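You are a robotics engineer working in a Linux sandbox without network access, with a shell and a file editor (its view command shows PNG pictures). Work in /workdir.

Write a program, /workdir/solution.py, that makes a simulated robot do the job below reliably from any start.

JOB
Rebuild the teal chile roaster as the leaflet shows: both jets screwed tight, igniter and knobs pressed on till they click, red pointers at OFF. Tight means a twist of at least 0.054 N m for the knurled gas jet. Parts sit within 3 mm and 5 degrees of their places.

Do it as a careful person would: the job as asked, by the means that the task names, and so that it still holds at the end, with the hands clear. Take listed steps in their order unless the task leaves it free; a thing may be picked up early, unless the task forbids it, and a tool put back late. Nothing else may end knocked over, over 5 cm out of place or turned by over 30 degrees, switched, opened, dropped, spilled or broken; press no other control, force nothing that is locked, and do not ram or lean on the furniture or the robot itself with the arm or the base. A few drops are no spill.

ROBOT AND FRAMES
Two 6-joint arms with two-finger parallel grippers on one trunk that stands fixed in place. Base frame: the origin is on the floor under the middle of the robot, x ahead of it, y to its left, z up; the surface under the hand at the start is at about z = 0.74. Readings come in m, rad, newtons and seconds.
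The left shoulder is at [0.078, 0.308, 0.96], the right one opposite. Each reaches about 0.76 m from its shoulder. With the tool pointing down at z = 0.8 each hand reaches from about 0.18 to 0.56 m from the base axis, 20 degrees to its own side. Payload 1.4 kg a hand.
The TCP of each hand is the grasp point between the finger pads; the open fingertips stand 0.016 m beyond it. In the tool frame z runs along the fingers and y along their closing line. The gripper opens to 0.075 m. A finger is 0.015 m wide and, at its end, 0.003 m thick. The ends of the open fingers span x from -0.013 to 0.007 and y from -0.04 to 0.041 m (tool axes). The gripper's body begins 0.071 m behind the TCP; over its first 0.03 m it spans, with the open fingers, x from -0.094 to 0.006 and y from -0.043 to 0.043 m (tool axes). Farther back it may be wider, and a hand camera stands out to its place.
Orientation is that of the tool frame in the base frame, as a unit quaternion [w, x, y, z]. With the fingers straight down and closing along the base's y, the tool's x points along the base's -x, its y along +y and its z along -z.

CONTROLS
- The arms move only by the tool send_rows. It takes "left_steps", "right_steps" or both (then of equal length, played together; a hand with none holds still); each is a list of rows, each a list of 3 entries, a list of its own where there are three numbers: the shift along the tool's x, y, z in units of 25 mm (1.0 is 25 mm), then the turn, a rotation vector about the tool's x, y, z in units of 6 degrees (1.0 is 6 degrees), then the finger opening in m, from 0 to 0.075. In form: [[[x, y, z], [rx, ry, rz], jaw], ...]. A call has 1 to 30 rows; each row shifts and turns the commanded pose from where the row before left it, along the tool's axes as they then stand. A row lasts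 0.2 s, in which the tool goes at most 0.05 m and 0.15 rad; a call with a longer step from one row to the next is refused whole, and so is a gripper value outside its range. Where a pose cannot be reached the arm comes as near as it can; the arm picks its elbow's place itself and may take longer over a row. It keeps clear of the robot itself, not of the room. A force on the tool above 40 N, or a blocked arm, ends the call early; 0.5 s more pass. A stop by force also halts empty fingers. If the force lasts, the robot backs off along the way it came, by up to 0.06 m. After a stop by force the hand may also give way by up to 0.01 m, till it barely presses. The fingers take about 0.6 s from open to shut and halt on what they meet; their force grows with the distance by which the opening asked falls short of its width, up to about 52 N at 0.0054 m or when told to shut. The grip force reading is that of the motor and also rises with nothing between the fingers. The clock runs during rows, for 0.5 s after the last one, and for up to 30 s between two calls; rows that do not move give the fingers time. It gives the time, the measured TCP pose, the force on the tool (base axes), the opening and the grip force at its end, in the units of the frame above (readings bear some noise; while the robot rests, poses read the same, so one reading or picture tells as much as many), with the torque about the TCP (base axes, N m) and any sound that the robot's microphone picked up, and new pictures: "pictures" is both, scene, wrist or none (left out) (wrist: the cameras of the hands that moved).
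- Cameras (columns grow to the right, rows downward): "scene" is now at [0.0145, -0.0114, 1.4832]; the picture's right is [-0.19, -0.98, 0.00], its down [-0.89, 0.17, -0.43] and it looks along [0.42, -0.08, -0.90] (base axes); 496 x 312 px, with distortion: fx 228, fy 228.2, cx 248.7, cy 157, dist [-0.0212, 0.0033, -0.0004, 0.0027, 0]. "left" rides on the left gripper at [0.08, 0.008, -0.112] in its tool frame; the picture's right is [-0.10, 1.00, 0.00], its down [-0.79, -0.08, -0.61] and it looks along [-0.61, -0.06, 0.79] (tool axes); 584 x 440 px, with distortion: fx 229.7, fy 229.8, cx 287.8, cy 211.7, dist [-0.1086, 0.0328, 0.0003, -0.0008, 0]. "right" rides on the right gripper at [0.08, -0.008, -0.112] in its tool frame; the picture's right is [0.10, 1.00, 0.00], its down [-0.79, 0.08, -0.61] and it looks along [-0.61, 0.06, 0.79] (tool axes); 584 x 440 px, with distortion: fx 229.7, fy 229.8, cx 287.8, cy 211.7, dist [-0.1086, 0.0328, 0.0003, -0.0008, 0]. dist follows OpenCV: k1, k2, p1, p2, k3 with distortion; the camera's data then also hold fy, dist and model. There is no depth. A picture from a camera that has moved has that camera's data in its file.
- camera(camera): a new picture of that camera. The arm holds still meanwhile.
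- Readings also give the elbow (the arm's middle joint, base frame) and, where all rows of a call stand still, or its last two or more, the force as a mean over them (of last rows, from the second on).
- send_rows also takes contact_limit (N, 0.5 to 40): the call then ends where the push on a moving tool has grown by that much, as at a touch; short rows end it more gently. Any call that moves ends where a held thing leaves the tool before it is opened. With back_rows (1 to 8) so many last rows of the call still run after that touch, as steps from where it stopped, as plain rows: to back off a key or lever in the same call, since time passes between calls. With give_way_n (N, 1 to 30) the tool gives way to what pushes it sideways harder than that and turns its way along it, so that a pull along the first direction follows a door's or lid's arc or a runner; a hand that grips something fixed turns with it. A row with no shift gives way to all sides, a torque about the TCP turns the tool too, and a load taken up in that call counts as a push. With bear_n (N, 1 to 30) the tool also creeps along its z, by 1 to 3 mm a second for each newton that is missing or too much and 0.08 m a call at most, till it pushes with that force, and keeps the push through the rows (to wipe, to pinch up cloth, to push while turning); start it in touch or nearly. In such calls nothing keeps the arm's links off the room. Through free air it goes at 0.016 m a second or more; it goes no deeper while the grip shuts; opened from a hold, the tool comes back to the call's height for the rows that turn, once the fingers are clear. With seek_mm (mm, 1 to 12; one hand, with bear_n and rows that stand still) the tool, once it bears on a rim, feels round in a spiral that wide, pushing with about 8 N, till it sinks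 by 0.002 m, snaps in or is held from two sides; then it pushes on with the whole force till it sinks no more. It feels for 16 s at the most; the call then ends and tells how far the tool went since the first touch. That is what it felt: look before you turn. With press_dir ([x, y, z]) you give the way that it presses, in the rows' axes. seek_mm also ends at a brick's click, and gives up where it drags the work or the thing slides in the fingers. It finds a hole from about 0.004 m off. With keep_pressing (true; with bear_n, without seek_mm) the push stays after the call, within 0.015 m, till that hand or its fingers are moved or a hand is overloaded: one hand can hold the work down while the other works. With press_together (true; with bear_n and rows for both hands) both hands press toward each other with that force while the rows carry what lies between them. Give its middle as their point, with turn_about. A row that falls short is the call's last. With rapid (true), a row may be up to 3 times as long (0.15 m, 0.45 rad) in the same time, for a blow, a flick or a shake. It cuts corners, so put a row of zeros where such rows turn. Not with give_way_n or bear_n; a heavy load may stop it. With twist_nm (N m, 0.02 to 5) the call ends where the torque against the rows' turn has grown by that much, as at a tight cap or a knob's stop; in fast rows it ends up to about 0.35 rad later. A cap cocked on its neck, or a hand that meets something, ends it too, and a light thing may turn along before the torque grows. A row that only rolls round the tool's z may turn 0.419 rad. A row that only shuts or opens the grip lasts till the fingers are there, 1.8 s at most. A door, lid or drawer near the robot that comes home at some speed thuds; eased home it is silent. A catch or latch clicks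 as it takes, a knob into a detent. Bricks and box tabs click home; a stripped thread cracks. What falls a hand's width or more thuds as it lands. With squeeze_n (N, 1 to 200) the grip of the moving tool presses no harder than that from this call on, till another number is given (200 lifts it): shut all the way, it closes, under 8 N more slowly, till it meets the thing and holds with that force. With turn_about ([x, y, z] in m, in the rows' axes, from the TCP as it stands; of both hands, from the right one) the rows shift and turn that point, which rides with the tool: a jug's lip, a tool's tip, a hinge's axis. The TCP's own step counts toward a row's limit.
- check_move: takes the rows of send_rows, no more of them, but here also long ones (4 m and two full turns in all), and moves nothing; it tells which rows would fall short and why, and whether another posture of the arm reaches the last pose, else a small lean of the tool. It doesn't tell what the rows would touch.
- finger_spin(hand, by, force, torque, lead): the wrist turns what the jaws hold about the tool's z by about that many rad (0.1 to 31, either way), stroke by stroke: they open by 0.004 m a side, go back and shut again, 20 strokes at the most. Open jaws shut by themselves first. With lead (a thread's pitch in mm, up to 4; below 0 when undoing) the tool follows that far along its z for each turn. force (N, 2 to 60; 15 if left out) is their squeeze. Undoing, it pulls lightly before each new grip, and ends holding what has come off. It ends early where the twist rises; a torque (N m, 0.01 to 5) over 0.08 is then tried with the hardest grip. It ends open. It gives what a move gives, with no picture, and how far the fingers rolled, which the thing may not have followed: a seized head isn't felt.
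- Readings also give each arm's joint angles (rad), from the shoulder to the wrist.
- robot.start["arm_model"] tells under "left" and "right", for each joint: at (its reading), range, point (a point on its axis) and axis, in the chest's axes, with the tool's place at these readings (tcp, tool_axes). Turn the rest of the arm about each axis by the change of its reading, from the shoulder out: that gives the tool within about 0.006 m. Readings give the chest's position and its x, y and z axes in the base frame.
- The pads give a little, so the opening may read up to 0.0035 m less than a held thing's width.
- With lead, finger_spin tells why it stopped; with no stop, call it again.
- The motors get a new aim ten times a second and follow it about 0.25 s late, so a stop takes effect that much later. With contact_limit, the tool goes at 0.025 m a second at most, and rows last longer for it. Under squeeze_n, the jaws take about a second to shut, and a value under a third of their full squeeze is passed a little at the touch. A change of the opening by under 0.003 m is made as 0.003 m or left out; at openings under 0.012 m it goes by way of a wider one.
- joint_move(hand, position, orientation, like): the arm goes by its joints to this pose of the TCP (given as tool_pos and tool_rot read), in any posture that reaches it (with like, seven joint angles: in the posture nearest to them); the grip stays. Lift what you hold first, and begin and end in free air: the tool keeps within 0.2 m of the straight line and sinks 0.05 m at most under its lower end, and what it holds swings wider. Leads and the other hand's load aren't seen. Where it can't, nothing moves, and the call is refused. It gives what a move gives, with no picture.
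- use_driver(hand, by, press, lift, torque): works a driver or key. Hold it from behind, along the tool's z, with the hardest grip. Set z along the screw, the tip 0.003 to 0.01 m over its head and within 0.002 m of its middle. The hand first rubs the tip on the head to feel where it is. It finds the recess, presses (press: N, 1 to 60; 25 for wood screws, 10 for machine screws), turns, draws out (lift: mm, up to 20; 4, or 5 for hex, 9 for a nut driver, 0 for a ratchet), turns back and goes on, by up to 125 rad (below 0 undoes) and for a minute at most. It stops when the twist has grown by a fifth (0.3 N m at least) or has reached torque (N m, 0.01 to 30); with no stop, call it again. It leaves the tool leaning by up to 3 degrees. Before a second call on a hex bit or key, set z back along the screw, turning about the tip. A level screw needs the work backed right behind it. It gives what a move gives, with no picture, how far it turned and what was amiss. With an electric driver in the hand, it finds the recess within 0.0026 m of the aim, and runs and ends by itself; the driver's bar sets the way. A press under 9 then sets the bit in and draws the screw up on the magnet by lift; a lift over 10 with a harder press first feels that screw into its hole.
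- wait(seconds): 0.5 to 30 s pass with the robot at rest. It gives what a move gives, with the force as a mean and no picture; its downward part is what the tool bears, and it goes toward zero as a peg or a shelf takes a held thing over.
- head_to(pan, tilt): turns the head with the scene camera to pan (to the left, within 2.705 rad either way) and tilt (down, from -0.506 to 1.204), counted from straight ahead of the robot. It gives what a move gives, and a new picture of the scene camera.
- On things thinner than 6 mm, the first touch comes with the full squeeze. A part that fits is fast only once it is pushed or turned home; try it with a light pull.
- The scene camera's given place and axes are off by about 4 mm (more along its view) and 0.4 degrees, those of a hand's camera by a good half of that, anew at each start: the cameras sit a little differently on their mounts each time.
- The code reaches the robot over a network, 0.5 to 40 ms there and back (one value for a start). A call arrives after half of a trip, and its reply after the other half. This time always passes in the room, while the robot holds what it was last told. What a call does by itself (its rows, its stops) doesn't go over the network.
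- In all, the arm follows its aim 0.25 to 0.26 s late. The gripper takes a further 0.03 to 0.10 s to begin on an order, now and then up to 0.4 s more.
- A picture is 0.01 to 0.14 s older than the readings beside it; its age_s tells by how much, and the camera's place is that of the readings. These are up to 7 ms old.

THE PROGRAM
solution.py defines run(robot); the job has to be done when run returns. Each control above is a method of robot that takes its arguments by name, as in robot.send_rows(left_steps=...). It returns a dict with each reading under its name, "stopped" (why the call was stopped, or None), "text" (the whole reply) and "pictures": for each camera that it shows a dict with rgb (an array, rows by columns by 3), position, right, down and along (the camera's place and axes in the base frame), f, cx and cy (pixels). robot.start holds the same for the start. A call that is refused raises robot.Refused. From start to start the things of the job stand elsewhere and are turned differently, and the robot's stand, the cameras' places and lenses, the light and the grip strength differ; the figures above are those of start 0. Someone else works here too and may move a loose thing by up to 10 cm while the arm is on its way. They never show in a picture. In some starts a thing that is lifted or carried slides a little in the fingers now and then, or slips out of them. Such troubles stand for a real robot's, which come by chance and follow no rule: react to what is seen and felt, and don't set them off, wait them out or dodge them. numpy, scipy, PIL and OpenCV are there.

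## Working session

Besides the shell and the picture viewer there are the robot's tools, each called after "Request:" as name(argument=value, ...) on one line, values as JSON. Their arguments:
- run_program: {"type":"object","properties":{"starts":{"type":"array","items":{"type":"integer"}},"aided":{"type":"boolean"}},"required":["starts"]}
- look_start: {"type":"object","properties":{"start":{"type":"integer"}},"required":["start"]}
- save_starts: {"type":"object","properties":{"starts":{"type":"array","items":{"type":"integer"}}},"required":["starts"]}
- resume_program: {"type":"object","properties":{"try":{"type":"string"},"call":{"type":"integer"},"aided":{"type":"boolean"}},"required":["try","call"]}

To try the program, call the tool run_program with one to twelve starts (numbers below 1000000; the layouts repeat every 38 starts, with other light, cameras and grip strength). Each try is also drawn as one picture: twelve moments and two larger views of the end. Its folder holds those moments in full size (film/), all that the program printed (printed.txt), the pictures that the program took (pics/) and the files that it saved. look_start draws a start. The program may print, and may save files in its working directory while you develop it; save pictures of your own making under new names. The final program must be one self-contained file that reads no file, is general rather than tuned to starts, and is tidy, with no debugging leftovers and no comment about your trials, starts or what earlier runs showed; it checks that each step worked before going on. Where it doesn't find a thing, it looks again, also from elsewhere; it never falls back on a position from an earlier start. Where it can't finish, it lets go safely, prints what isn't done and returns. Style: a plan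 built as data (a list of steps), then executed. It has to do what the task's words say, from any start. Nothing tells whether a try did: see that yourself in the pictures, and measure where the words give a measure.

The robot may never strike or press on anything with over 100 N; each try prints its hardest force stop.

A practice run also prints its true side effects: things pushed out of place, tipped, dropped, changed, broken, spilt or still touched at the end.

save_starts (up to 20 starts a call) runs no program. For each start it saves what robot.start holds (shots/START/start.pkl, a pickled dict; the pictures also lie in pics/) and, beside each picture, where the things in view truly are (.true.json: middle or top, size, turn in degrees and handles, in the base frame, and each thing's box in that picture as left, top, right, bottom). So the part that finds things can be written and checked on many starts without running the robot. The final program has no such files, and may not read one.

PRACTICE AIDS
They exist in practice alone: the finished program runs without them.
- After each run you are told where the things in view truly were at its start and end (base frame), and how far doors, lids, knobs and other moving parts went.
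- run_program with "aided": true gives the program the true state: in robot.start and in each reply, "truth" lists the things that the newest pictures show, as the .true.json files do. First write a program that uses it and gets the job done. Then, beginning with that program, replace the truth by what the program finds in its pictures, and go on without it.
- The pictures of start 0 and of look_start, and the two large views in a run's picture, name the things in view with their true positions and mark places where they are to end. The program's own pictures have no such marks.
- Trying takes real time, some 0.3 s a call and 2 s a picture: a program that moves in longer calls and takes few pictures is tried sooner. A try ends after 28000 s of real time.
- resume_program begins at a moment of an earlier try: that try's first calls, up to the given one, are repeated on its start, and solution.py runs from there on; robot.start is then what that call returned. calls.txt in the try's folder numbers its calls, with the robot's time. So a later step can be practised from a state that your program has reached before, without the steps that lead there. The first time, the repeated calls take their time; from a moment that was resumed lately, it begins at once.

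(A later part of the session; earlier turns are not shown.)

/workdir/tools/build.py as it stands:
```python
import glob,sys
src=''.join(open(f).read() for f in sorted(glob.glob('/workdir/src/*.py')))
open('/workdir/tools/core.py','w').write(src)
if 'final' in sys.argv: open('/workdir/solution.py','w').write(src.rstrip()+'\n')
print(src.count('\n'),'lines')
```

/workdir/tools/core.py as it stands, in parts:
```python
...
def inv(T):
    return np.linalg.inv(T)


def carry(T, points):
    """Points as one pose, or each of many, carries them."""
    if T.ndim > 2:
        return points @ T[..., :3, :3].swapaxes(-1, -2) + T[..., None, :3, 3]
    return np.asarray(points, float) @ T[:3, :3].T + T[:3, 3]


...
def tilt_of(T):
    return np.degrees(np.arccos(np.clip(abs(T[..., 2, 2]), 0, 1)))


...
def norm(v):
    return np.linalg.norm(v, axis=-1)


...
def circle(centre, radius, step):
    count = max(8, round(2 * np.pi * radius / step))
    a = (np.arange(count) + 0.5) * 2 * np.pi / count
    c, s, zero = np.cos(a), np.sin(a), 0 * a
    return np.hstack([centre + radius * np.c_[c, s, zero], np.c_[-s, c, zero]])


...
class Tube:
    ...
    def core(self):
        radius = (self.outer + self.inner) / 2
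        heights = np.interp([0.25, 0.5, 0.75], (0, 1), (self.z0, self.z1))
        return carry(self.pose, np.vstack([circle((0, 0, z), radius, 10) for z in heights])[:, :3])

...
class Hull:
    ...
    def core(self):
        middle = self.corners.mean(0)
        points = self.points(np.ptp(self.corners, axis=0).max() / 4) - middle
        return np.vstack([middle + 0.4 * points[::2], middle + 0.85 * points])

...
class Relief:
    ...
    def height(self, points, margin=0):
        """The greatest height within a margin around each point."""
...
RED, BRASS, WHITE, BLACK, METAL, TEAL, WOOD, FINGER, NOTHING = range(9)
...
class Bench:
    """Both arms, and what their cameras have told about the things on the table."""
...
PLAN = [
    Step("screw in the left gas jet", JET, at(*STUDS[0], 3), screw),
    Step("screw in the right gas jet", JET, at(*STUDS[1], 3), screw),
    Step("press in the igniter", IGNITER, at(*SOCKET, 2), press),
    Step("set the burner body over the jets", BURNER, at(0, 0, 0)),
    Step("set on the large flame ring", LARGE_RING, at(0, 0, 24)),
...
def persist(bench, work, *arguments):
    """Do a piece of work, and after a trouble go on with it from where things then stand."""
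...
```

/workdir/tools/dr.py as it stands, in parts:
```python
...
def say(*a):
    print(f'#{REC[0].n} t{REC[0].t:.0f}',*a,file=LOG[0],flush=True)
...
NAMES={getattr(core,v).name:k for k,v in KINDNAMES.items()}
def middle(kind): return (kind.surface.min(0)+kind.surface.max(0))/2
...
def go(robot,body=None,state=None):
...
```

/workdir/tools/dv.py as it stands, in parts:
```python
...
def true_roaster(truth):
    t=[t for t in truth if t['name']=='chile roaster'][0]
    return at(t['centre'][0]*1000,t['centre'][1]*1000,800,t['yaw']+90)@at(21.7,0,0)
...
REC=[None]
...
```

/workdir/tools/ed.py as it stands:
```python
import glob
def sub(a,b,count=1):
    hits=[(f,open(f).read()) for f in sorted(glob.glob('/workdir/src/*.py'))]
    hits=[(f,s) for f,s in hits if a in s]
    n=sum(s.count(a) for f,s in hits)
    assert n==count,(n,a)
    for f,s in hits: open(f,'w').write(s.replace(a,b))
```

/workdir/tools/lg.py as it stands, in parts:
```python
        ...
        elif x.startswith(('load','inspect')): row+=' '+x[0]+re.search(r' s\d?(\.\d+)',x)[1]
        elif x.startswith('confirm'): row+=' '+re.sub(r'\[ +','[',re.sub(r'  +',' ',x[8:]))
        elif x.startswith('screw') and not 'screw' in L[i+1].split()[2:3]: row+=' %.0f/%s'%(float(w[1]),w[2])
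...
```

View /workdir/v/a.png

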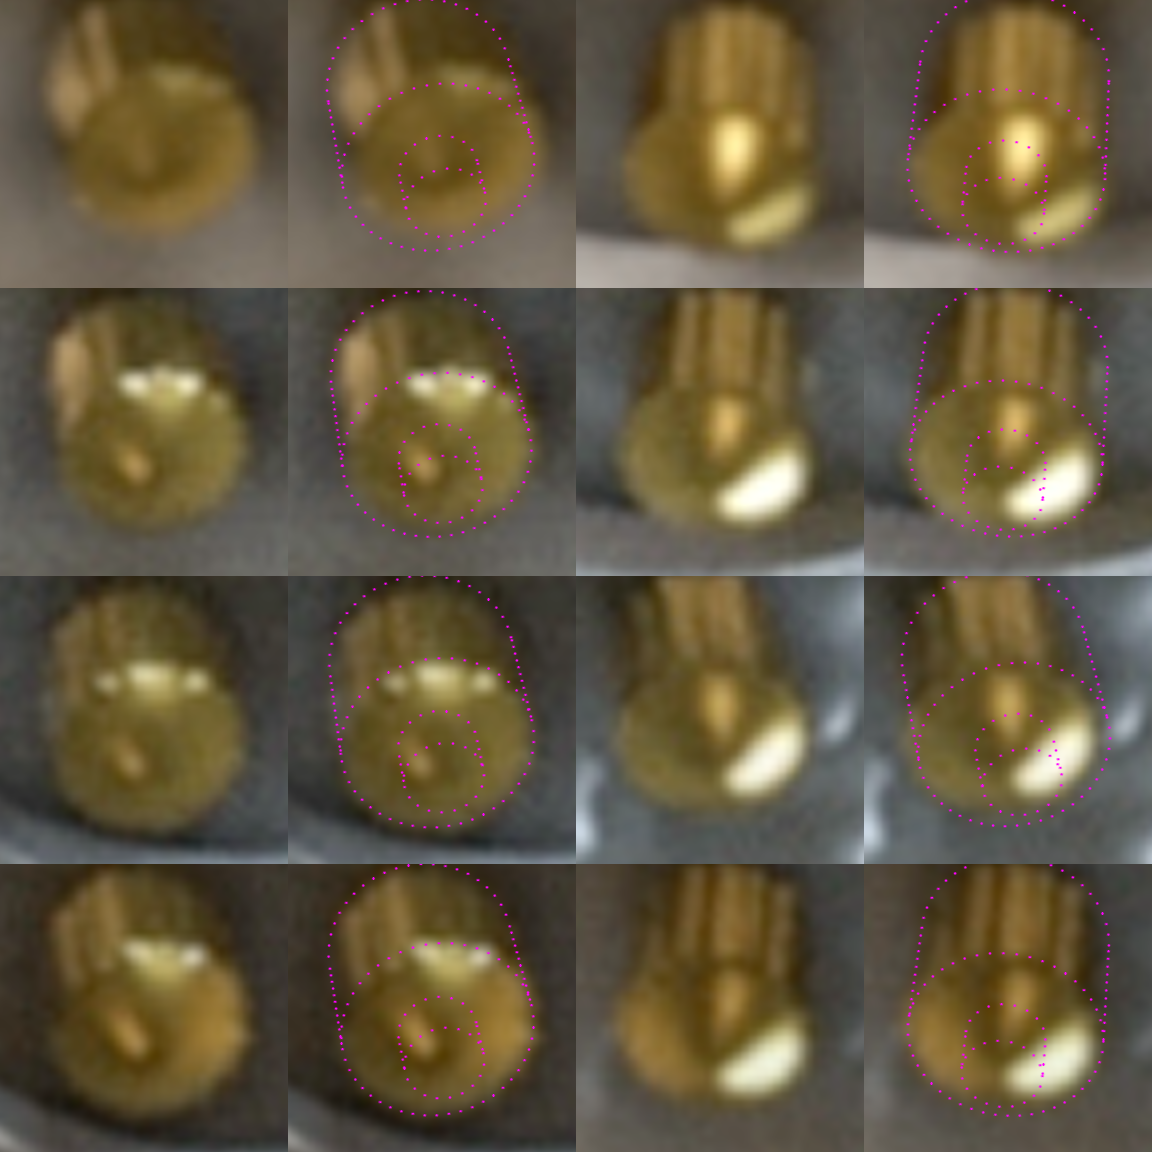

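```bash
cd /workdir/tools; python - <<'E'
from ed import sub
sub("Tube(BRASS, 7.6, 0, 12.3), Tube(BRASS, 3.1, 12.3, 16.3)","Tube(BRASS, 7.6, -0.5, 11.5), Tube(BRASS, 3.1, 11.5, 15.8)")
sub("[Tube(BRASS, 19.1, 0, 14.7, 12.3)]","[Tube(BRASS, 19.1, 0.4, 15.1, 12.3)]")
sub("Tube(BLACK, 60, 8, 10.2, 30), Tube(BLACK, 35, 0, 8, 32)","Tube(BLACK, 60, 7.6, 9.8, 30), Tube(BLACK, 35, 0, 7.6, 32)")
sub("Tube(BRASS, 56.6, 0, 14, 37.2)","Tube(BRASS, 56.6, -0.5, 13.5, 37.2)")
sub('''                if ground.height(circle(placed[:3, 3], 4, 3)).min() > high - 1:
''','''                if abs(high - placed[2, 3]) < 5 and ground.height(circle(placed[:3, 3], 4, 3)).min() > high - 1:
''')
sub('''    if norm(off[:2]) > 2.6 or abs(off[2]) > 2.6 or tilt_of(pose) > 4 or (
''','''    if norm(off[:2]) > 2.6 or abs(off[2]) > 3 or tilt_of(pose) > step.kind.lean or (
''')
sub('''        self.radius = int(norm(self.surface[:, :2]).max())
''','''        self.radius = int(norm(self.surface[:, :2]).max())
        self.lean = 2.5 + 150 / norm(self.surface).max()    # so aslant it may seem on its seat
''')
E
python build.py; cat >> dr.py <<'E'
HEIGHT={'gas jet':16,'igniter':32,'burner body':43,'large flame ring':14,'large flame cover':12,'small flame ring':14,'small flame cover':14,'pan support':77,'gas knob':28,'roasting screen':36}
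def truly(step):
    k=step.kind; m=middle(k).copy(); m[2]=HEIGHT[k.name]/2; R=[x for x in REC[0].truth if x['name']=='chile roaster']
    ts=[t for t in REC[0].truth if t['name']==NAMES[k.name]]
    if not R or not ts: return None
    offs=[(carry(inv(true_roaster(R)),1000*np.array(t['centre']))-carry(step.seat,m),t['tilt']) for t in ts]
    return min(offs,key=lambda o:norm(o[0]))
_confirm=core.confirm
OVERRULE=[False]
def confirm2(bench,arm,step,part):
    try: _confirm(bench,arm,step,part); ok=True
    except Trouble as e: ok=False; err=e
    t=truly(step)
    if t is not None:
        good=norm(t[0][:2])<4 and abs(t[0][2])<2.5 and t[1]<5
        say('verdict',ok,good,t[0],t[1])
        if good and not ok and OVERRULE[0]:
            if part in bench.loose: bench.loose.remove(part)
            bench.fitted.append(step); return
    if not ok: raise err
core.confirm=confirm2
def steps(ks):
    def body(b):
        for work in (get_bearings,bring_roaster,Bench.survey_parts): core.persist(b,work)
        for k in ks:
            try:
                core.persist(b,seat_part,PLAN[k])
                if PLAN[k].fasten: core.persist(b,PLAN[k].fasten,PLAN[k])
            except Trouble as e:
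                say('TROUBLE GIVEN UP',e); core.persist(b,stand_back)
        core.persist(b,stand_back)
    return body
E
sed -i 's/^middle=.*//' dr.py; sed -i 's/^def middle(kind): return .*/def middle(kind): return np.r_[((kind.surface.min(0)+kind.surface.max(0))\/2)[:2],HEIGHT[kind.name]\/2]/' dr.py
python - <<'E'
s=open('lg.py').read()
s=s.replace("        elif x.startswith('confirm'):","        elif x.startswith('verdict'): row+=(' T' if w[1]==w[2] else ' WRONG-'+w[1])+re.sub(r'\\[ +','[',re.sub(r'  +',' ',x[x.index('['):]))\n        elif x.startswith('confirm'):")
open('lg.py','w').write(s)
E
cat > ../solution.py <<'E'
import sys; sys.path.insert(0,'/workdir/tools')
from dr import *
def run(robot):
    core.PATIENCE=3; OVERRULE[0]=True
    go(robot,steps(range(3,15)))
E
python fake.py 2 22 | cut -c1-400
```

```text
1961 lines
2 0Ra0/1.3>0 0Ra0/1.2>0 0Rc0/1.2>0 15La40/1.1>40 14La35/1.0>35 0La0/1.4>0 2La0/1.0>0 0La0/1.1>0 25Ra0/1.2>0+La0/1.5>0 0Ra0/1.2>0 0Ra0/1.2>0 0Ra0/1.1>0 4La10/1.8>10 21La25/1.7>25 10Ra27/1.2>27 t3
22 0Ra0/1.1>0 0Ra0/1.1>0 0Rc0/1.1>0 70Lb60/0.8>60+La0/2.1>0 20La45/0.9>45 0La0/1.6>0 2La0/1.3>0 9La25/1.1>25 31Ra5/1.0>5+La0/1.3>0 4Ra5/1.0>5 4Ra10/1.1>10 4Ra10/1.0>10 5Lb10/1.2>10 37La30/0.7>30 14Ra36/1.0>36 t6
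```

Request:
run_program(starts=[0,2,3,5,7,9,13,22,23,31], aided=true)

```text
start 0: the program ran to its end; ended at 2434 s after 1158 calls; force stops 0; side effects: none; picture: runs/038_start0/film.png
truly, at the start (base frame, m): chile roaster middle [0.59, -0.053, 0.779], turned -91.0 degrees; burner body middle [0.678, 0.186, 0.767], turned 2.0 degrees; large flame ring middle [0.697, 0.317, 0.753], turned -90.0 degrees; large flame cover middle [0.548, 0.315, 0.752], turned -90.0 degrees; small flame ring middle [0.569, 0.148, 0.753], turned -84.0 degrees; small flame cover middle [0.402, 0.229, 0.747], turned 67.0 degrees; pan support middle [0.514, -0.335, 0.784], turned -180.0 degrees; pan support middle [0.514, -0.375, 0.784], turned -180.0 degrees; pan support middle [0.514, -0.415, 0.784], turned -180.0 degrees; pan support middle [0.514, -0.455, 0.784], turned -180.0 degrees; roasting screen middle [0.67, -0.362, 0.758], turned -88.0 degrees; knurled gas jet middle [0.472, -0.235, 0.77], turned -90.0 degrees; knurled gas jet middle [0.518, -0.235, 0.77], turned -90.0 degrees; spark igniter middle [0.495, -0.285, 0.769], turned -90.0 degrees; gas knob middle [0.45, 0.147, 0.758], turned 2.0 degrees; gas knob middle [0.479, 0.203, 0.76], turned -170.0 degrees
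truly, at the end (base frame, m): chile roaster middle [0.338, -0.058, 0.779], turned -97.0 degrees; burner body middle [0.678, 0.186, 0.767], turned 2.0 degrees; large flame cover middle [0.356, -0.045, 0.823], turned -171.0 degrees; small flame cover middle [0.354, -0.055, 0.819], turned -74.0 degrees; pan support middle [0.364, -0.114, 0.827], turned -90.0 degrees; pan support middle [0.352, 0.115, 0.744], turned -174.0 degrees; pan support middle [0.41, -0.125, 0.839], turned -52.0 degrees; pan support middle [0.518, -0.252, 0.766], turned -173.0 degrees; roasting screen middle [0.379, 0.117, 0.801], turned -88.0 degrees; knurled gas jet middle [0.468, -0.235, 0.77], turned -103.0 degrees; knurled gas jet middle [0.518, -0.235, 0.77], turned -90.0 degrees; spark igniter middle [0.457, 0.06, 0.746], turned 77.0 degrees; gas knob middle [0.216, -0.098, 0.816], turned -98.0 degrees; gas knob middle [0.23, 0.011, 0.816], turned -96.0 degrees; mill spindle middle [0.495, 0.448, 0.838], turned -90.0 degrees; crank washer middle [0.495, 0.498, 0.778], turned -90.0 degrees

start 2: the program ran to its end; ended at 2431 s after 1201 calls; force stops 0; side effects: none; picture: runs/038_start2/film.png
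truly, at the start (base frame, m): chile roaster middle [0.573, 0.0, 0.779], turned -90.0 degrees; burner body middle [0.647, 0.221, 0.767], turned -90.0 degrees; large flame ring middle [0.647, 0.367, 0.753], turned -90.0 degrees; large flame cover middle [0.498, 0.365, 0.752], turned -90.0 degrees; small flame ring middle [0.53, 0.183, 0.753], turned -90.0 degrees; small flame cover middle [0.53, 0.255, 0.753], turned -90.0 degrees; pan support middle [0.47, -0.274, 0.784], turned -179.0 degrees; pan support middle [0.471, -0.314, 0.784], turned -179.0 degrees; pan support middle [0.472, -0.354, 0.784], turned -179.0 degrees; pan support middle [0.472, -0.394, 0.784], turned -179.0 degrees; roasting screen middle [0.622, -0.3, 0.758], turned -90.0 degrees; knurled gas jet middle [0.427, -0.175, 0.77], turned -89.0 degrees; knurled gas jet middle [0.473, -0.174, 0.77], turned -89.0 degrees; spark igniter middle [0.45, -0.225, 0.769], turned -89.0 degrees; gas knob middle [0.445, 0.187, 0.76], turned -65.0 degrees; gas knob middle [0.397, 0.273, 0.758], turned -73.0 degrees
truly, at the end (base frame, m): chile roaster middle [0.33, 0.002, 0.779], turned -86.0 degrees; burner body middle [0.351, 0.002, 0.822], turned -88.0 degrees; large flame ring middle [0.351, 0.001, 0.831], turned -90.0 degrees; large flame cover middle [0.35, 0.0, 0.838], turned -91.0 degrees; small flame cover middle [0.352, 0.003, 0.851], turned 34.0 degrees; pan support middle [0.413, -0.049, 0.839], turned -41.0 degrees; pan support middle [0.348, -0.051, 0.804], turned -131.0 degrees; pan support middle [0.407, 0.019, 0.804], turned 56.0 degrees; pan support middle [0.391, 0.126, 0.793], turned 71.0 degrees; roasting screen middle [0.338, -0.017, 0.877], turned -77.0 degrees; knurled gas jet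 middle [0.427, -0.175, 0.77], turned -89.0 degrees; knurled gas jet middle [0.472, -0.174, 0.77], turned -89.0 degrees; spark igniter middle [0.45, -0.225, 0.769], turned -89.0 degrees; gas knob middle [0.21, 0.049, 0.816], turned -86.0 degrees; gas knob middle [0.218, -0.061, 0.816], turned -86.0 degrees; mill spindle middle [0.445, 0.498, 0.838], turned -90.0 degrees

start 3: the program ran to its end; ended at 1505 s after 689 calls; force stops 0; side effects: none; picture: runs/038_start3/film.png
truly, at the start (base frame, m): chile roaster middle [0.566, -0.11, 0.779], turned -90.0 degrees; burner body middle [0.647, 0.121, 0.767], turned -90.0 degrees; large flame ring middle [0.679, 0.264, 0.753], turned -98.0 degrees; large flame cover middle [0.498, 0.265, 0.752], turned -90.0 degrees; small flame ring middle [0.53, 0.083, 0.753], turned -90.0 degrees; small flame cover middle [0.504, 0.156, 0.753], turned 130.0 degrees; pan support middle [0.468, -0.391, 0.784], turned -179.0 degrees; pan support middle [0.468, -0.431, 0.784], turned -179.0 degrees; pan support middle [0.469, -0.471, 0.784], turned -179.0 degrees; pan support middle [0.47, -0.511, 0.784], turned -179.0 degrees; roasting screen middle [0.622, -0.4, 0.758], turned -90.0 degrees; knurled gas jet middle [0.424, -0.291, 0.77], turned -89.0 degrees; knurled gas jet middle [0.47, -0.291, 0.77], turned -89.0 degrees; spark igniter middle [0.392, -0.345, 0.746], turned -126.0 degrees; gas knob middle [0.431, 0.078, 0.76], turned 70.0 degrees; gas knob middle [0.353, 0.195, 0.754], turned 69.0 degrees
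truly, at the end (base frame, m): chile roaster middle [0.334, -0.109, 0.779], turned -95.0 degrees; burner body middle [0.355, -0.111, 0.822], turned -95.0 degrees; large flame ring middle [0.355, -0.11, 0.831], turned 156.0 degrees; large flame cover middle [0.354, -0.109, 0.838], turned -156.0 degrees; small flame ring middle [0.355, -0.111, 0.843], turned -139.0 degrees; small flame cover middle [0.356, -0.112, 0.851], turned 79.0 degrees; pan support middle [0.407, -0.132, 0.804], turned -64.0 degrees; pan support middle [0.408, -0.173, 0.839], turned -52.0 degrees; pan support middle [0.319, -0.071, 0.842], turned 126.0 degrees; pan support middle [0.294, -0.164, 0.839], turned -142.0 degrees; roasting screen middle [0.62, -0.324, 0.758], turned -91.0 degrees; knurled gas jet middle [0.424, -0.291, 0.77], turned -89.0 degrees; knurled gas jet middle [0.47, -0.291, 0.77], turned -89.0 degrees; spark igniter middle [0.392, -0.345, 0.746], turned -126.0 degrees; gas knob middle [0.213, -0.154, 0.816], turned -96.0 degrees; gas knob middle [0.223, -0.044, 0.816], turned -95.0 degrees

start 5: the program ran to its end; ended at 1540 s after 745 calls; force stops 0; side effects: none; picture: runs/038_start5/film.png
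truly, at the start (base frame, m): chile roaster middle [0.624, -0.004, 0.779], turned -89.0 degrees; burner body middle [0.723, 0.238, 0.767], turned -92.0 degrees; large flame ring middle [0.697, 0.367, 0.753], turned -90.0 degrees; large flame cover middle [0.548, 0.365, 0.752], turned -90.0 degrees; small flame ring middle [0.389, 0.274, 0.747], turned -140.0 degrees; small flame cover middle [0.615, 0.211, 0.753], turned -176.0 degrees; pan support middle [0.514, -0.285, 0.784], turned -180.0 degrees; pan support middle [0.514, -0.325, 0.784], turned -180.0 degrees; pan support middle [0.514, -0.365, 0.784], turned -180.0 degrees; pan support middle [0.514, -0.405, 0.784], turned -180.0 degrees; roasting screen middle [0.668, -0.31, 0.758], turned -90.0 degrees; knurled gas jet middle [0.472, -0.185, 0.77], turned -90.0 degrees; knurled gas jet middle [0.518, -0.185, 0.77], turned -90.0 degrees; spark igniter middle [0.495, -0.235, 0.769], turned -90.0 degrees; gas knob middle [0.495, 0.187, 0.76], turned -65.0 degrees; gas knob middle [0.495, 0.259, 0.76], turned -125.0 degrees
truly, at the end (base frame, m): chile roaster middle [0.335, -0.005, 0.779], turned -96.0 degrees; burner body middle [0.358, -0.008, 0.822], turned -96.0 degrees; large flame ring middle [0.359, -0.008, 0.831], turned -52.0 degrees; large flame cover middle [0.359, -0.008, 0.838], turned -101.0 degrees; small flame cover middle [0.359, -0.009, 0.851], turned 177.0 degrees; pan support middle [0.296, -0.012, 0.811], turned -136.0 degrees; pan support middle [0.284, 0.007, 0.804], turned 117.0 degrees; pan support middle [0.514, -0.365, 0.784], turned -180.0 degrees; pan support middle [0.514, -0.405, 0.784], turned -180.0 degrees; roasting screen middle [0.502, -0.068, 0.805], turned -101.0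 degrees; knurled gas jet middle [0.472, -0.185, 0.77], turned -90.0 degrees; knurled gas jet middle [0.518, -0.185, 0.77], turned -90.0 degrees; spark igniter middle [0.495, -0.235, 0.769], turned -90.0 degrees; gas knob middle [0.225, 0.062, 0.816], turned -96.0 degrees; gas knob middle [0.213, -0.047, 0.816], turned -96.0 degrees; mill spindle middle [0.495, 0.498, 0.838], turned -90.0 degrees

start 7: the program ran to its end; ended at 1346 s after 660 calls; force stops 0; side effects: none; picture: runs/038_start7/film.png
truly, at the start (base frame, m): chile roaster middle [0.611, 0.06, 0.779], turned -89.0 degrees; burner body middle [0.697, 0.271, 0.767], turned -90.0 degrees; large flame ring middle [0.697, 0.417, 0.753], turned -90.0 degrees; large flame cover middle [0.499, 0.435, 0.752], turned -180.0 degrees; small flame ring middle [0.58, 0.233, 0.753], turned -90.0 degrees; small flame cover middle [0.58, 0.305, 0.753], turned -90.0 degrees; pan support middle [0.522, -0.222, 0.784], turned 177.0 degrees; pan support middle [0.52, -0.262, 0.784], turned 177.0 degrees; pan support middle [0.518, -0.302, 0.784], turned 177.0 degrees; pan support middle [0.516, -0.342, 0.784], turned 177.0 degrees; roasting screen middle [0.672, -0.25, 0.758], turned -90.0 degrees; knurled gas jet middle [0.484, -0.12, 0.77], turned -93.0 degrees; knurled gas jet middle [0.53, -0.123, 0.77], turned -93.0 degrees; spark igniter middle [0.505, -0.171, 0.769], turned -93.0 degrees; gas knob middle [0.432, 0.249, 0.754], turned -8.0 degrees; gas knob middle [0.44, 0.324, 0.756], turned 50.0 degrees
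truly, at the end (base frame, m): chile roaster middle [0.331, 0.061, 0.779], turned -82.0 degrees; burner body middle [0.355, 0.065, 0.822], turned -82.0 degrees; large flame ring middle [0.355, 0.065, 0.831], turned -38.0 degrees; large flame cover middle [0.495, 0.272, 0.753], turned 178.0 degrees; small flame cover middle [0.355, 0.064, 0.851], turned -82.0 degrees; pan support middle [0.522, -0.222, 0.784], turned 177.0 degrees; pan support middle [0.23, -0.092, 0.744], turned -62.0 degrees; pan support middle [0.28, 0.046, 0.804], turned -101.0 degrees; pan support middle [0.235, 0.075, 0.808], turned 12.0 degrees; roasting screen middle [0.367, -0.191, 0.78], turned -86.0 degrees; knurled gas jet middle [0.486, -0.126, 0.77], turned -51.0 degrees; knurled gas jet middle [0.53, -0.123, 0.77], turned -93.0 degrees; spark igniter middle [0.505, -0.172, 0.769], turned -93.0 degrees; gas knob middle [0.429, 0.248, 0.754], turned 1.0 degrees; gas knob middle [0.209, 0.099, 0.816], turned -82.0 degrees; mill spindle middle [0.495, 0.548, 0.838], turned -90.0 degrees

start 9: the program ran to its end; ended at 1949 s after 882 calls; force stops 0; side effects: none; picture: runs/038_start9/film.png
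truly, at the start (base frame, m): chile roaster middle [0.512, -0.002, 0.779], turned 89.0 degrees; burner body middle [0.647, 0.221, 0.767], turned -90.0 degrees; large flame ring middle [0.647, 0.367, 0.753], turned -90.0 degrees; large flame cover middle [0.498, 0.365, 0.752], turned -90.0 degrees; small flame ring middle [0.53, 0.183, 0.753], turned -90.0 degrees; small flame cover middle [0.53, 0.255, 0.753], turned -90.0 degrees; pan support middle [0.464, -0.285, 0.784], turned 180.0 degrees; pan support middle [0.464, -0.325, 0.784], turned 180.0 degrees; pan support middle [0.464, -0.365, 0.784], turned 180.0 degrees; pan support middle [0.464, -0.405, 0.784], turned 180.0 degrees; roasting screen middle [0.62, -0.322, 0.758], turned -94.0 degrees; knurled gas jet middle [0.422, -0.185, 0.77], turned -90.0 degrees; knurled gas jet middle [0.468, -0.185, 0.77], turned -90.0 degrees; spark igniter middle [0.389, -0.239, 0.746], turned 137.0 degrees; gas knob middle [0.445, 0.187, 0.76], turned -65.0 degrees; gas knob middle [0.445, 0.259, 0.76], turned -125.0 degrees
truly, at the end (base frame, m): chile roaster middle [0.346, -0.001, 0.779], turned 86.0 degrees; burner body middle [0.326, 0.001, 0.822], turned -94.0 degrees; large flame ring middle [0.326, 0.002, 0.831], turned 144.0 degrees; large flame cover middle [0.327, 0.002, 0.838], turned -151.0 degrees; small flame cover middle [0.325, 0.002, 0.851], turned 158.0 degrees; pan support middle [0.251, 0.035, 0.813], turned -135.0 degrees; pan support middle [0.244, -0.002, 0.811], turned -110.0 degrees; pan support middle [0.256, 0.022, 0.815], turned 99.0 degrees; pan support middle [0.377, -0.063, 0.841], turned -49.0 degrees; roasting screen middle [0.325, 0.044, 0.881], turned 84.0 degrees; knurled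 gas jet middle [0.422, -0.185, 0.77], turned -90.0 degrees; knurled gas jet middle [0.468, -0.185, 0.77], turned -90.0 degrees; spark igniter middle [0.389, -0.239, 0.746], turned 137.0 degrees; gas knob middle [0.466, 0.046, 0.816], turned 86.0 degrees; gas knob middle [0.458, -0.064, 0.816], turned 86.0 degrees; mill spindle middle [0.445, 0.498, 0.838], turned -90.0 degrees

start 13: the program ran to its end; ended at 1740 s after 781 calls; force stops 0; side effects: none; picture: runs/038_start13/film.png
truly, at the start (base frame, m): chile roaster middle [0.563, -0.004, 0.779], turned -88.0 degrees; burner body middle [0.654, 0.219, 0.767], turned -89.0 degrees; large flame ring middle [0.651, 0.365, 0.753], turned -89.0 degrees; large flame cover middle [0.503, 0.36, 0.752], turned -89.0 degrees; small flame ring middle [0.536, 0.231, 0.753], turned 98.0 degrees; small flame cover middle [0.341, 0.36, 0.747], turned -17.0 degrees; pan support middle [0.466, -0.292, 0.784], turned -180.0 degrees; pan support middle [0.466, -0.332, 0.784], turned -180.0 degrees; pan support middle [0.466, -0.372, 0.784], turned -180.0 degrees; pan support middle [0.467, -0.412, 0.784], turned -180.0 degrees; roasting screen middle [0.622, -0.3, 0.758], turned -90.0 degrees; knurled gas jet middle [0.423, -0.192, 0.77], turned -90.0 degrees; knurled gas jet middle [0.469, -0.192, 0.77], turned -90.0 degrees; spark igniter middle [0.392, -0.227, 0.746], turned -115.0 degrees; gas knob middle [0.403, 0.18, 0.757], turned -167.0 degrees; gas knob middle [0.452, 0.253, 0.76], turned -124.0 degrees
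truly, at the end (base frame, m): chile roaster middle [0.337, -0.007, 0.779], turned -95.0 degrees; burner body middle [0.36, -0.009, 0.822], turned -94.0 degrees; large flame ring middle [0.359, -0.009, 0.831], turned -96.0 degrees; large flame cover middle [0.359, -0.008, 0.838], turned -93.0 degrees; small flame cover middle [0.359, -0.009, 0.851], turned 39.0 degrees; pan support middle [0.443, 0.135, 0.748], turned 37.0 degrees; pan support middle [0.316, -0.038, 0.839], turned -140.0 degrees; pan support middle [0.306, 0.053, 0.839], turned 130.0 degrees; pan support middle [0.411, -0.07, 0.839], turned -50.0 degrees; roasting screen middle [0.622, -0.3, 0.758], turned -90.0 degrees; knurled gas jet middle [0.423, -0.192, 0.77], turned -90.0 degrees; knurled gas jet middle [0.469, -0.192, 0.77], turned -90.0 degrees; spark igniter middle [0.392, -0.227, 0.746], turned -115.0 degrees; gas knob middle [0.217, -0.052, 0.816], turned -94.0 degrees; gas knob middle [0.226, 0.057, 0.816], turned -94.0 degrees; mill spindle middle [0.445, 0.498, 0.838], turned -90.0 degrees

start 22: the program ran to its end; ended at 1876 s after 834 calls; force stops 0; side effects: none; picture: runs/038_start22/film.png
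truly, at the start (base frame, m): chile roaster middle [0.589, -0.053, 0.779], turned -88.0 degrees; burner body middle [0.734, 0.174, 0.767], turned -98.0 degrees; large flame ring middle [0.697, 0.317, 0.753], turned -90.0 degrees; large flame cover middle [0.464, 0.328, 0.752], turned 109.0 degrees; small flame ring middle [0.433, 0.203, 0.747], turned -166.0 degrees; small flame cover middle [0.587, 0.257, 0.753], turned -60.0 degrees; pan support middle [0.514, -0.335, 0.784], turned -180.0 degrees; pan support middle [0.514, -0.375, 0.784], turned -180.0 degrees; pan support middle [0.514, -0.415, 0.784], turned -180.0 degrees; pan support middle [0.514, -0.455, 0.784], turned -180.0 degrees; roasting screen middle [0.672, -0.35, 0.758], turned -90.0 degrees; knurled gas jet middle [0.472, -0.235, 0.77], turned -90.0 degrees; knurled gas jet middle [0.518, -0.235, 0.77], turned -90.0 degrees; spark igniter middle [0.495, -0.285, 0.769], turned -90.0 degrees; gas knob middle [0.478, 0.14, 0.76], turned -28.0 degrees; gas knob middle [0.599, 0.188, 0.76], turned 9.0 degrees
truly, at the end (base frame, m): chile roaster middle [0.342, -0.055, 0.779], turned -97.0 degrees; burner body middle [0.364, -0.057, 0.822], turned -94.0 degrees; large flame ring middle [0.363, -0.057, 0.831], turned 158.0 degrees; large flame cover middle [0.363, -0.058, 0.838], turned 12.0 degrees; small flame cover middle [0.364, -0.058, 0.851], turned -66.0 degrees; pan support middle [0.579, -0.092, 0.744], turned -176.0 degrees; pan support middle [0.408, -0.084, 0.804], turned -66.0 degrees; pan support middle [0.336, 0.129, 0.744], turned -99.0 degrees; pan support middle [0.3, -0.108, 0.839], turned -142.0 degrees; roasting screen middle [0.359, 0.208, 0.764], turned -119.0 degrees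; knurled gas jet middle [0.46, -0.239, 0.77], turned -85.0 degrees; knurled gas jet middle [0.506, -0.235, 0.77], turned -85.0 degrees; spark igniter middle [0.486, -0.287, 0.769], turned -85.0 degrees; gas knob middle [0.233, 0.013, 0.816], turned -96.0 degrees; gas knob middle [0.213, -0.112, 0.822], turned -93.0 degrees; mill spindle middle [0.495, 0.448, 0.838], turned -90.0 degrees

start 23: the program ran to its end; ended at 2622 s after 1208 calls; force stops 0; side effects: roaster support1 is still touched; picture: runs/038_start23/film.png
truly, at the start (base frame, m): chile roaster middle [0.61, -0.107, 0.779], turned 88.0 degrees; burner body middle [0.699, 0.112, 0.767], turned -90.0 degrees; large flame ring middle [0.699, 0.258, 0.753], turned -90.0 degrees; large flame cover middle [0.55, 0.256, 0.752], turned -90.0 degrees; small flame ring middle [0.582, 0.074, 0.753], turned -90.0 degrees; small flame cover middle [0.556, 0.136, 0.753], turned 163.0 degrees; pan support middle [0.517, -0.438, 0.784], turned -177.0 degrees; pan support middle [0.518, -0.477, 0.784], turned -177.0 degrees; pan support middle [0.52, -0.517, 0.784], turned -177.0 degrees; roasting screen middle [0.672, -0.4, 0.758], turned -90.0 degrees; knurled gas jet middle [0.469, -0.299, 0.77], turned -87.0 degrees; knurled gas jet middle [0.515, -0.297, 0.77], turned -87.0 degrees; spark igniter middle [0.435, -0.371, 0.746], turned 143.0 degrees; gas knob middle [0.468, 0.106, 0.76], turned -135.0 degrees; gas knob middle [0.389, 0.183, 0.754], turned 137.0 degrees; mill spindle middle [0.495, 0.398, 0.838], turned -90.0 degrees
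truly, at the end (base frame, m): chile roaster middle [0.345, -0.107, 0.779], turned 90.0 degrees; burner body middle [0.699, 0.112, 0.767], turned -90.0 degrees; large flame cover middle [0.313, -0.093, 0.822], turned 97.0 degrees; small flame cover middle [0.312, -0.101, 0.819], turned 101.0 degrees; pan support middle [0.266, -0.165, 0.839], turned -135.0 degrees; pan support middle [0.208, -0.083, 0.804], turned 10.0 degrees; pan support middle [0.408, -0.117, 0.804], turned -79.0 degrees; roasting screen middle [0.315, 0.108, 0.787], turned 97.0 degrees; knurled gas jet middle [0.469, -0.299, 0.77], turned -88.0 degrees; knurled gas jet middle [0.514, -0.298, 0.77], turned -88.0 degrees; spark igniter middle [0.435, -0.371, 0.746], turned 143.0 degrees; gas knob middle [0.46, -0.051, 0.816], turned 90.0 degrees; gas knob middle [0.461, -0.161, 0.816], turned 90.0 degrees; mill spindle middle [0.495, 0.398, 0.838], turned -90.0 degrees; crank washer middle [0.495, 0.448, 0.778], turned -90.0 degrees; spindle block middle [0.495, 0.42, 0.758], turned -90.0 degrees

start 31: the program ran to its end; ended at 2165 s after 984 calls; force stops 0; side effects: none; picture: runs/038_start31/film.png
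truly, at the start (base frame, m): chile roaster middle [0.573, 0.0, 0.779], turned -90.0 degrees; burner body middle [0.647, 0.221, 0.767], turned -90.0 degrees; large flame ring middle [0.647, 0.367, 0.753], turned -90.0 degrees; large flame cover middle [0.498, 0.365, 0.752], turned -90.0 degrees; small flame ring middle [0.378, 0.204, 0.747], turned 166.0 degrees; small flame cover middle [0.53, 0.255, 0.753], turned -90.0 degrees; pan support middle [0.469, -0.289, 0.784], turned 177.0 degrees; pan support middle [0.467, -0.329, 0.784], turned 177.0 degrees; pan support middle [0.465, -0.369, 0.784], turned 177.0 degrees; pan support middle [0.463, -0.409, 0.784], turned 177.0 degrees; roasting screen middle [0.622, -0.3, 0.758], turned -90.0 degrees; knurled gas jet middle [0.432, -0.187, 0.77], turned -93.0 degrees; knurled gas jet middle [0.478, -0.189, 0.77], turned -93.0 degrees; spark igniter middle [0.398, -0.252, 0.746], turned -104.0 degrees; gas knob middle [0.445, 0.187, 0.76], turned -65.0 degrees; gas knob middle [0.445, 0.259, 0.76], turned -125.0 degrees
truly, at the end (base frame, m): chile roaster middle [0.335, 0.004, 0.779], turned -83.0 degrees; burner body middle [0.376, -0.024, 0.827], turned -77.0 degrees; large flame ring middle [0.377, -0.026, 0.836], turned -79.0 degrees; large flame cover middle [0.378, -0.028, 0.843], turned -81.0 degrees; small flame ring middle [0.388, -0.036, 0.845], turned -142.0 degrees; small flame cover middle [0.388, -0.069, 0.852], turned 108.0 degrees; pan support middle [0.307, 0.097, 0.804], turned -128.0 degrees; pan support middle [0.31, 0.075, 0.816], turned 137.0 degrees; pan support middle [0.346, 0.075, 0.809], turned 51.0 degrees; pan support middle [0.54, -0.022, 0.744], turned -133.0 degrees; roasting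 screen middle [0.372, -0.024, 0.881], turned -88.0 degrees; knurled gas jet middle [0.432, -0.187, 0.77], turned -93.0 degrees; knurled gas jet middle [0.478, -0.189, 0.77], turned -93.0 degrees; spark igniter middle [0.398, -0.252, 0.746], turned -104.0 degrees; gas knob middle [0.226, -0.064, 0.816], turned -83.0 degrees; gas knob middle [0.213, 0.045, 0.816], turned -83.0 degrees
```

```bash
cd /workdir; python tools/lg.py 38 '*' 0 | grep -vE 'pan support|screen|knob|get_bear|survey|stand_back' | sed -E 's/\[(the|no) [a-z ]*(does not|is not|fingers|lies|is no)/[\2/g; s/ i\.[0-9]+//g; s/(\]) [0-9.]+ -?[0-9.]+ (T|W)/\1 \2/g' | cut -c1-330
```

```text
##### 038_start0
#13 t27 bring_roaster: #77<send_rows right hand out of reach, approached as far as the arm can> #103<send_rows right hand out of reach, approached as far as the arm can> #104<send_rows right hand out of reach, approached as far as the arm can>
#131 t203 over the jets: L21 !!#134[is not where it was] L21 !!#139[is not where it was] L21 !!#144[is not where it was] !!#144[GIVEN UP the burner body is not where it was]
#145 t230 large flame ring: L21 l.90 d-15.7 [-5.2 8.6 -17.2] T[-4.5 8.1 -16. ] 0 !!#173[does not sit right] L0 l.87 d-14.8 [-3.7 9.2 -17.3] T[-3.5 8.3 -16. ] 0 !!#203[does not sit right] L0 l.84 d-15.0 [-5.5 10.2 -16.9] T[-4.8 10.1 -16. ] 0 !!#232[does not sit right] !!#232[GIVEN UP the large flame ring does not sit right]
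#233 t393 large flame cover: L0 l.87 d-8.8 [-6. 2.3 -11.3] T[-5.9 2.9 -11. ] 5 !!#261[does not sit right] L1 l.73 d-13.3 [-4.7 8.9 -16.7] T[-4.6 9.1 -16. ] 0 !!#291[does not sit right] L0 l.71 d-9.2 [-3.1 6.6 -12.3] T[-2.4 7.4 -12. ] 4 !!#315[does not sit right] !!#315[GIVEN UP the large flame cover does not sit right]
#316 t546 small flame ring: L10 l.93 d-11.6 [-9.9 6.9 -13.9] T[-7.2 4.8 -32. ] 14 !!#345[does not sit right] R227 !!#347[lies where no hand can take it] !!#405[no small flame ring is to be found] !!#405[GIVEN UP no small flame ring is to be found]
#406 t723 small flame cover: L6 l.87 d-8.9 [-11.7 3.2 -11.8] T[-7.8 2.7 -33. ] 14 !!#432[does not sit right] R0 !!#443[fingers did not close on the part] R0 !!#449[is not where it was] !!#449[GIVEN UP the small flame cover is not where it was]
##### 038_start13
#14 t32 bring_roaster: #29<send_rows stopped in row 4 (right hand): the arm was blocked; the c> !!#29[the right arm stopped: stopped in row 4 (right hand): the arm ] #89<send_rows right hand out of reach, approached as far as the arm can> #90<send_rows right hand out of reach, approached as far as the arm can>
#117 t195 over the jets: L16 l.64 d4.9 l.62 d-1.1 [1.6 -0.4 -0.7] T[1.4 0. 0.5] 0
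#152 t280 large flame ring: L15 l.91 d-1.0 [0.6 0.3 -0.1] T[0.3 0.9 0. ] 0
#178 t333 large flame cover: L0 l.69 d0.8 [-0.2 -1.2 -0.7] T[-0.6 -0.2 0. ] 0
#204 t387 small flame ring: L2 l.73 d0.0 [1.6 0. -0.3] T[1.4 0. 0. ] 0
#229 t441 small flame cover: R3 !!#233[is not where it was] L9 !!#250[is not where it was] L0 l.91 d0.1 [1.2 0.1 -2. ] T[1.5 0. 0. ] 0
##### 038_start2
#12 t24 bring_roaster: #72<send_rows left hand out of reach, approached as far as the arm can:> #97<send_rows left hand out of reach, approached as far as the arm can:> #110<send_rows left hand out of reach, approached as far as the arm can:>
#126 t200 over the jets: L16 !!#135[something is in the fingers' way] L16 l.58 d-0.1 [1.8 -0.1 -0.6] T[1.4 0.4 0.5] 0
#162 t272 large flame ring: L15 l.96 d4.4 l.99 d-0.6 [2.1 1.1 -0.3] T[2.5 1.3 0. ] 0
#196 t344 large flame cover: L0 l.69 d0.3 [0.4 0.5 -0.2] T[0.4 0.5 0. ] 0
#219 t390 small flame ring: L4 l.80 d0.1 [1.2 1.6 -0.3] T[1.5 1.4 0. ] 0
#247 t447 small flame cover: L0 l.86 d6.6 l.72 d0.7 [2.2 1.3 -2.1] T[2.6 1.3 0. ] 0
##### 038_start22
#12 t24 bring_roaster: #82<send_rows right hand out of reach, approached as far as the arm can>
#105 t165 over the jets: L50 l.25 d-1.6 [-0. 0.6 -0.4] T[0.4 0.7 0.5] 0
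#128 t217 large flame ring: L22 l.83 d-1.0 [-0. 0.6 0.5] T[0.4 0.7 0. ] 0
#153 t269 large flame cover: L0 l.65 d-0.4 [-1.1 0.1 0.1] T[-0.6 0.6 0. ] 0
#178 t321 small flame ring: L4 l.74 d0.2 [-0. 0.9 0.7] T[0.4 0.7 0. ] 0
#202 t371 small flame cover: L9 l.91 d6.0 l.94 d6.2 l.90 d0.3 [0.9 0. -2.2] T[0.6 -0.3 0. ] 0
##### 038_start23
#14 t32 bring_roaster: #78<send_rows right hand out of reach, approached as far as the arm can>
#101 t159 over the jets: L57 !!#104[is not where it was] L32 !!#109[is not where it was] L58 !!#114[is not where it was] !!#114[GIVEN UP the burner body is not where it was]
#115 t192 large flame ring: L23 #126<send_rows stopped in row 5 (left hand): the held thing left the too> !!#126[the left arm stopped: stopped in row 5 (left hand): the held t] L23 l.94 d-16.3 [1.5 -11.9 -16.9] T[2.3 -11. -16. ] 0 !!#158[does not sit right] L0 l.80 d-14.6 [8.3 -12.4 -16.9] T[9.3 -11. -16. ] 0 !!#189[does not sit
#190 t341 large flame cover: L0 l.84 d-8.6 [4.7 -5.3 -11.1] T[5.3 -5. -11. ] 5 !!#218[does not sit right] R1 l.79 d-7.4 [0.7 4. -10.7] T[2.3 5. -10. ] 0 !!#248[does not sit right] L0 l.70 d-7.6 [0.1 -8. -11.7] T[1.3 -8. -11. ] 5 !!#279[does not sit right] !!#279[GIVEN UP the large flame cover does not sit right]
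#280 t524 small flame ring: L13 l.97 d-13.9 T[10.3 -9. -32. ] 15 !!#307[is not on its seat] !!#369[no small flame ring is to be found] !!#429[no small flame ring is to be found] !!#429[GIVEN UP no small flame ring is to be found]
#430 t836 small flame cover: L9 l.00 d-9.9 [10.6 -7.1 -10.6] T[9.4 -3. -32. ] 15 !!#458[does not sit right] R1 !!#470[fingers did not close on the part] R2 !!#481[fingers did not close on the part] !!#481[GIVEN UP the fingers did not close on the part]
##### 038_start3
#14 t32 bring_roaster: #74<send_rows right hand out of reach, approached as far as the arm can> #99<send_rows right hand out of reach, approached as far as the arm can> #112<send_rows right hand out of reach, approached as far as the arm can>
#127 t200 over the jets: L17 l.44 d-1.6 [0.4 0.2 -0.3] T[0.4 -0.1 0.5] 0
#154 t259 large flame ring: L17 l.80 d-0.8 [0.3 0.9 -0. ] T[-0.7 0.8 0. ] 0
#183 t319 large flame cover: L2 l.70 d-0.6 [-0.8 1.1 -0.2] T[-0.7 0.8 0. ] 0
#211 t377 small flame ring: L11 l.95 d7.5 l.90 d7.2 l.92 d0.3 [0.4 1.2 0.8] T[-0.6 -0.2 0. ] 0
#252 t464 small flame cover: L9 l.84 d6.3 l.90 d6.7 l.96 d1.1 [1.1 -1.4 -1.1] T[0.6 -1.1 0. ] 0
##### 038_start31
#14 t33 bring_roaster: #78<send_rows left hand out of reach, approached as far as the arm can:> #104<send_rows left hand out of reach, approached as far as the arm can:>
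#133 t221 over the jets: L15 !!#142[something is in the fingers' way] L15 l.58 d-0.8 [1.2 -0.2 0.7] T[1.4 -0.8 0.5] 0
#170 t298 large flame ring: L14 l.96 d-1.2 [1.8 1.2 -0.2] T[1.8 2.2 0. ] 0
#196 t351 large flame cover: L0 l.78 d1.7 [1.8 0. -1.2] T[1.5 0.2 0. ] 0
#222 t404 small flame ring: L1 l.70 d0.2 [2. 0.2 -0.1] T[0.6 1.3 0. ] 0
#251 t458 small flame cover: L0 l.73 d0.6 [1.5 -0.7 -1.7] T[0.6 0.3 0. ] 0
##### 038_start5
#14 t31 bring_roaster: #100<send_rows right hand out of reach, approached as far as the arm can>
#128 t206 over the jets: L46 l.35 !!#140[is not where it was] l.41 d-2.0 [1.7 -0.8 -0.4] T[1.5 -0.6 0.5] 0
#163 t282 large flame ring: L22 l.88 d0.3 [2.7 -0.6 -0.4] WRONG-False[2.5 -0.5 0. ] 0
#191 t338 large flame cover: L0 l.78 d0.9 [1.4 -0.5 -0.4] T[0.5 -0.7 0. ] 0
#219 t396 small flame ring: L1 l.87 d1.3 [2.2 0. -0.4] T[1.5 -0.6 0. ] 0
#245 t448 small flame cover: L0 !!#248[is not where it was] L13 l.96 d0.9 [3.6 -0.4 -2.4] WRONG-False[2.7 -1.5 0. ] 0
##### 038_start7
#12 t23 bring_roaster: #83<send_rows left hand out of reach, approached as far as the arm can:> #104<send_rows left hand out of reach, approached as far as the arm can:> #105<send_rows left hand out of reach, approached as far as the arm can:>
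#133 t207 over the jets: L33 !!#142[something is in the fingers' way] L33 l.54 d-1.2 [2.1 -0.1 -0.7] T[1.7 0.8 0.5] 0
#173 t291 large flame ring: L24 l.42 d0.7 [2.7 0.7 -0.4] WRONG-False[2.7 0.6 0. ] 0
#201 t349 large flame cover: L0 #243<send_rows stopped in row 10 (left hand): the held thing left the to> !!#243[the left arm stopped: stopped in row 10 (left hand): the held ] L0 !!#252[is not where it was] L0 !!#260[is not where it was] !!#260[GIVEN UP the large flame cover is not where it was]
#261 t459 small flame ring: L9 l.92 d0.8 [2.3 0.1 -0.5] T[1.5 -0.2 0. ] 0
#290 t514 small flame cover: L9 l.95 d1.3 [3.3 -0.2 -1.6] WRONG-False[2.6 -0.4 0. ] 0
##### 038_start9
#13 t27 bring_roaster: #54<send_rows left hand out of reach, approached as far as the arm can:>
#78 t138 over the jets: L19 l.69 d-0.2 [-0.9 0.8 -0.4] T[-0.6 0.5 0.5] 0
#105 t197 large flame ring: L13 l.91 d0.5 [-0.3 0.4 0.3] T[0.4 0.5 0. ] 0
#180 t345 large flame cover: L0 l.59 d2.1 [-0.7 1.4 0.2] T[-0.7 1.5 0. ] 0
#208 t403 small flame ring: L2 !!#211[is not where it was] L11 l.94 d0.3 [-0.6 1. 0.4] T[-0.7 0.5 0. ] 0
#241 t465 small flame cover: L0 l.84 d0.6 [-1. 0.3 -1.8] T[-0.6 0.5 0. ] 0
```

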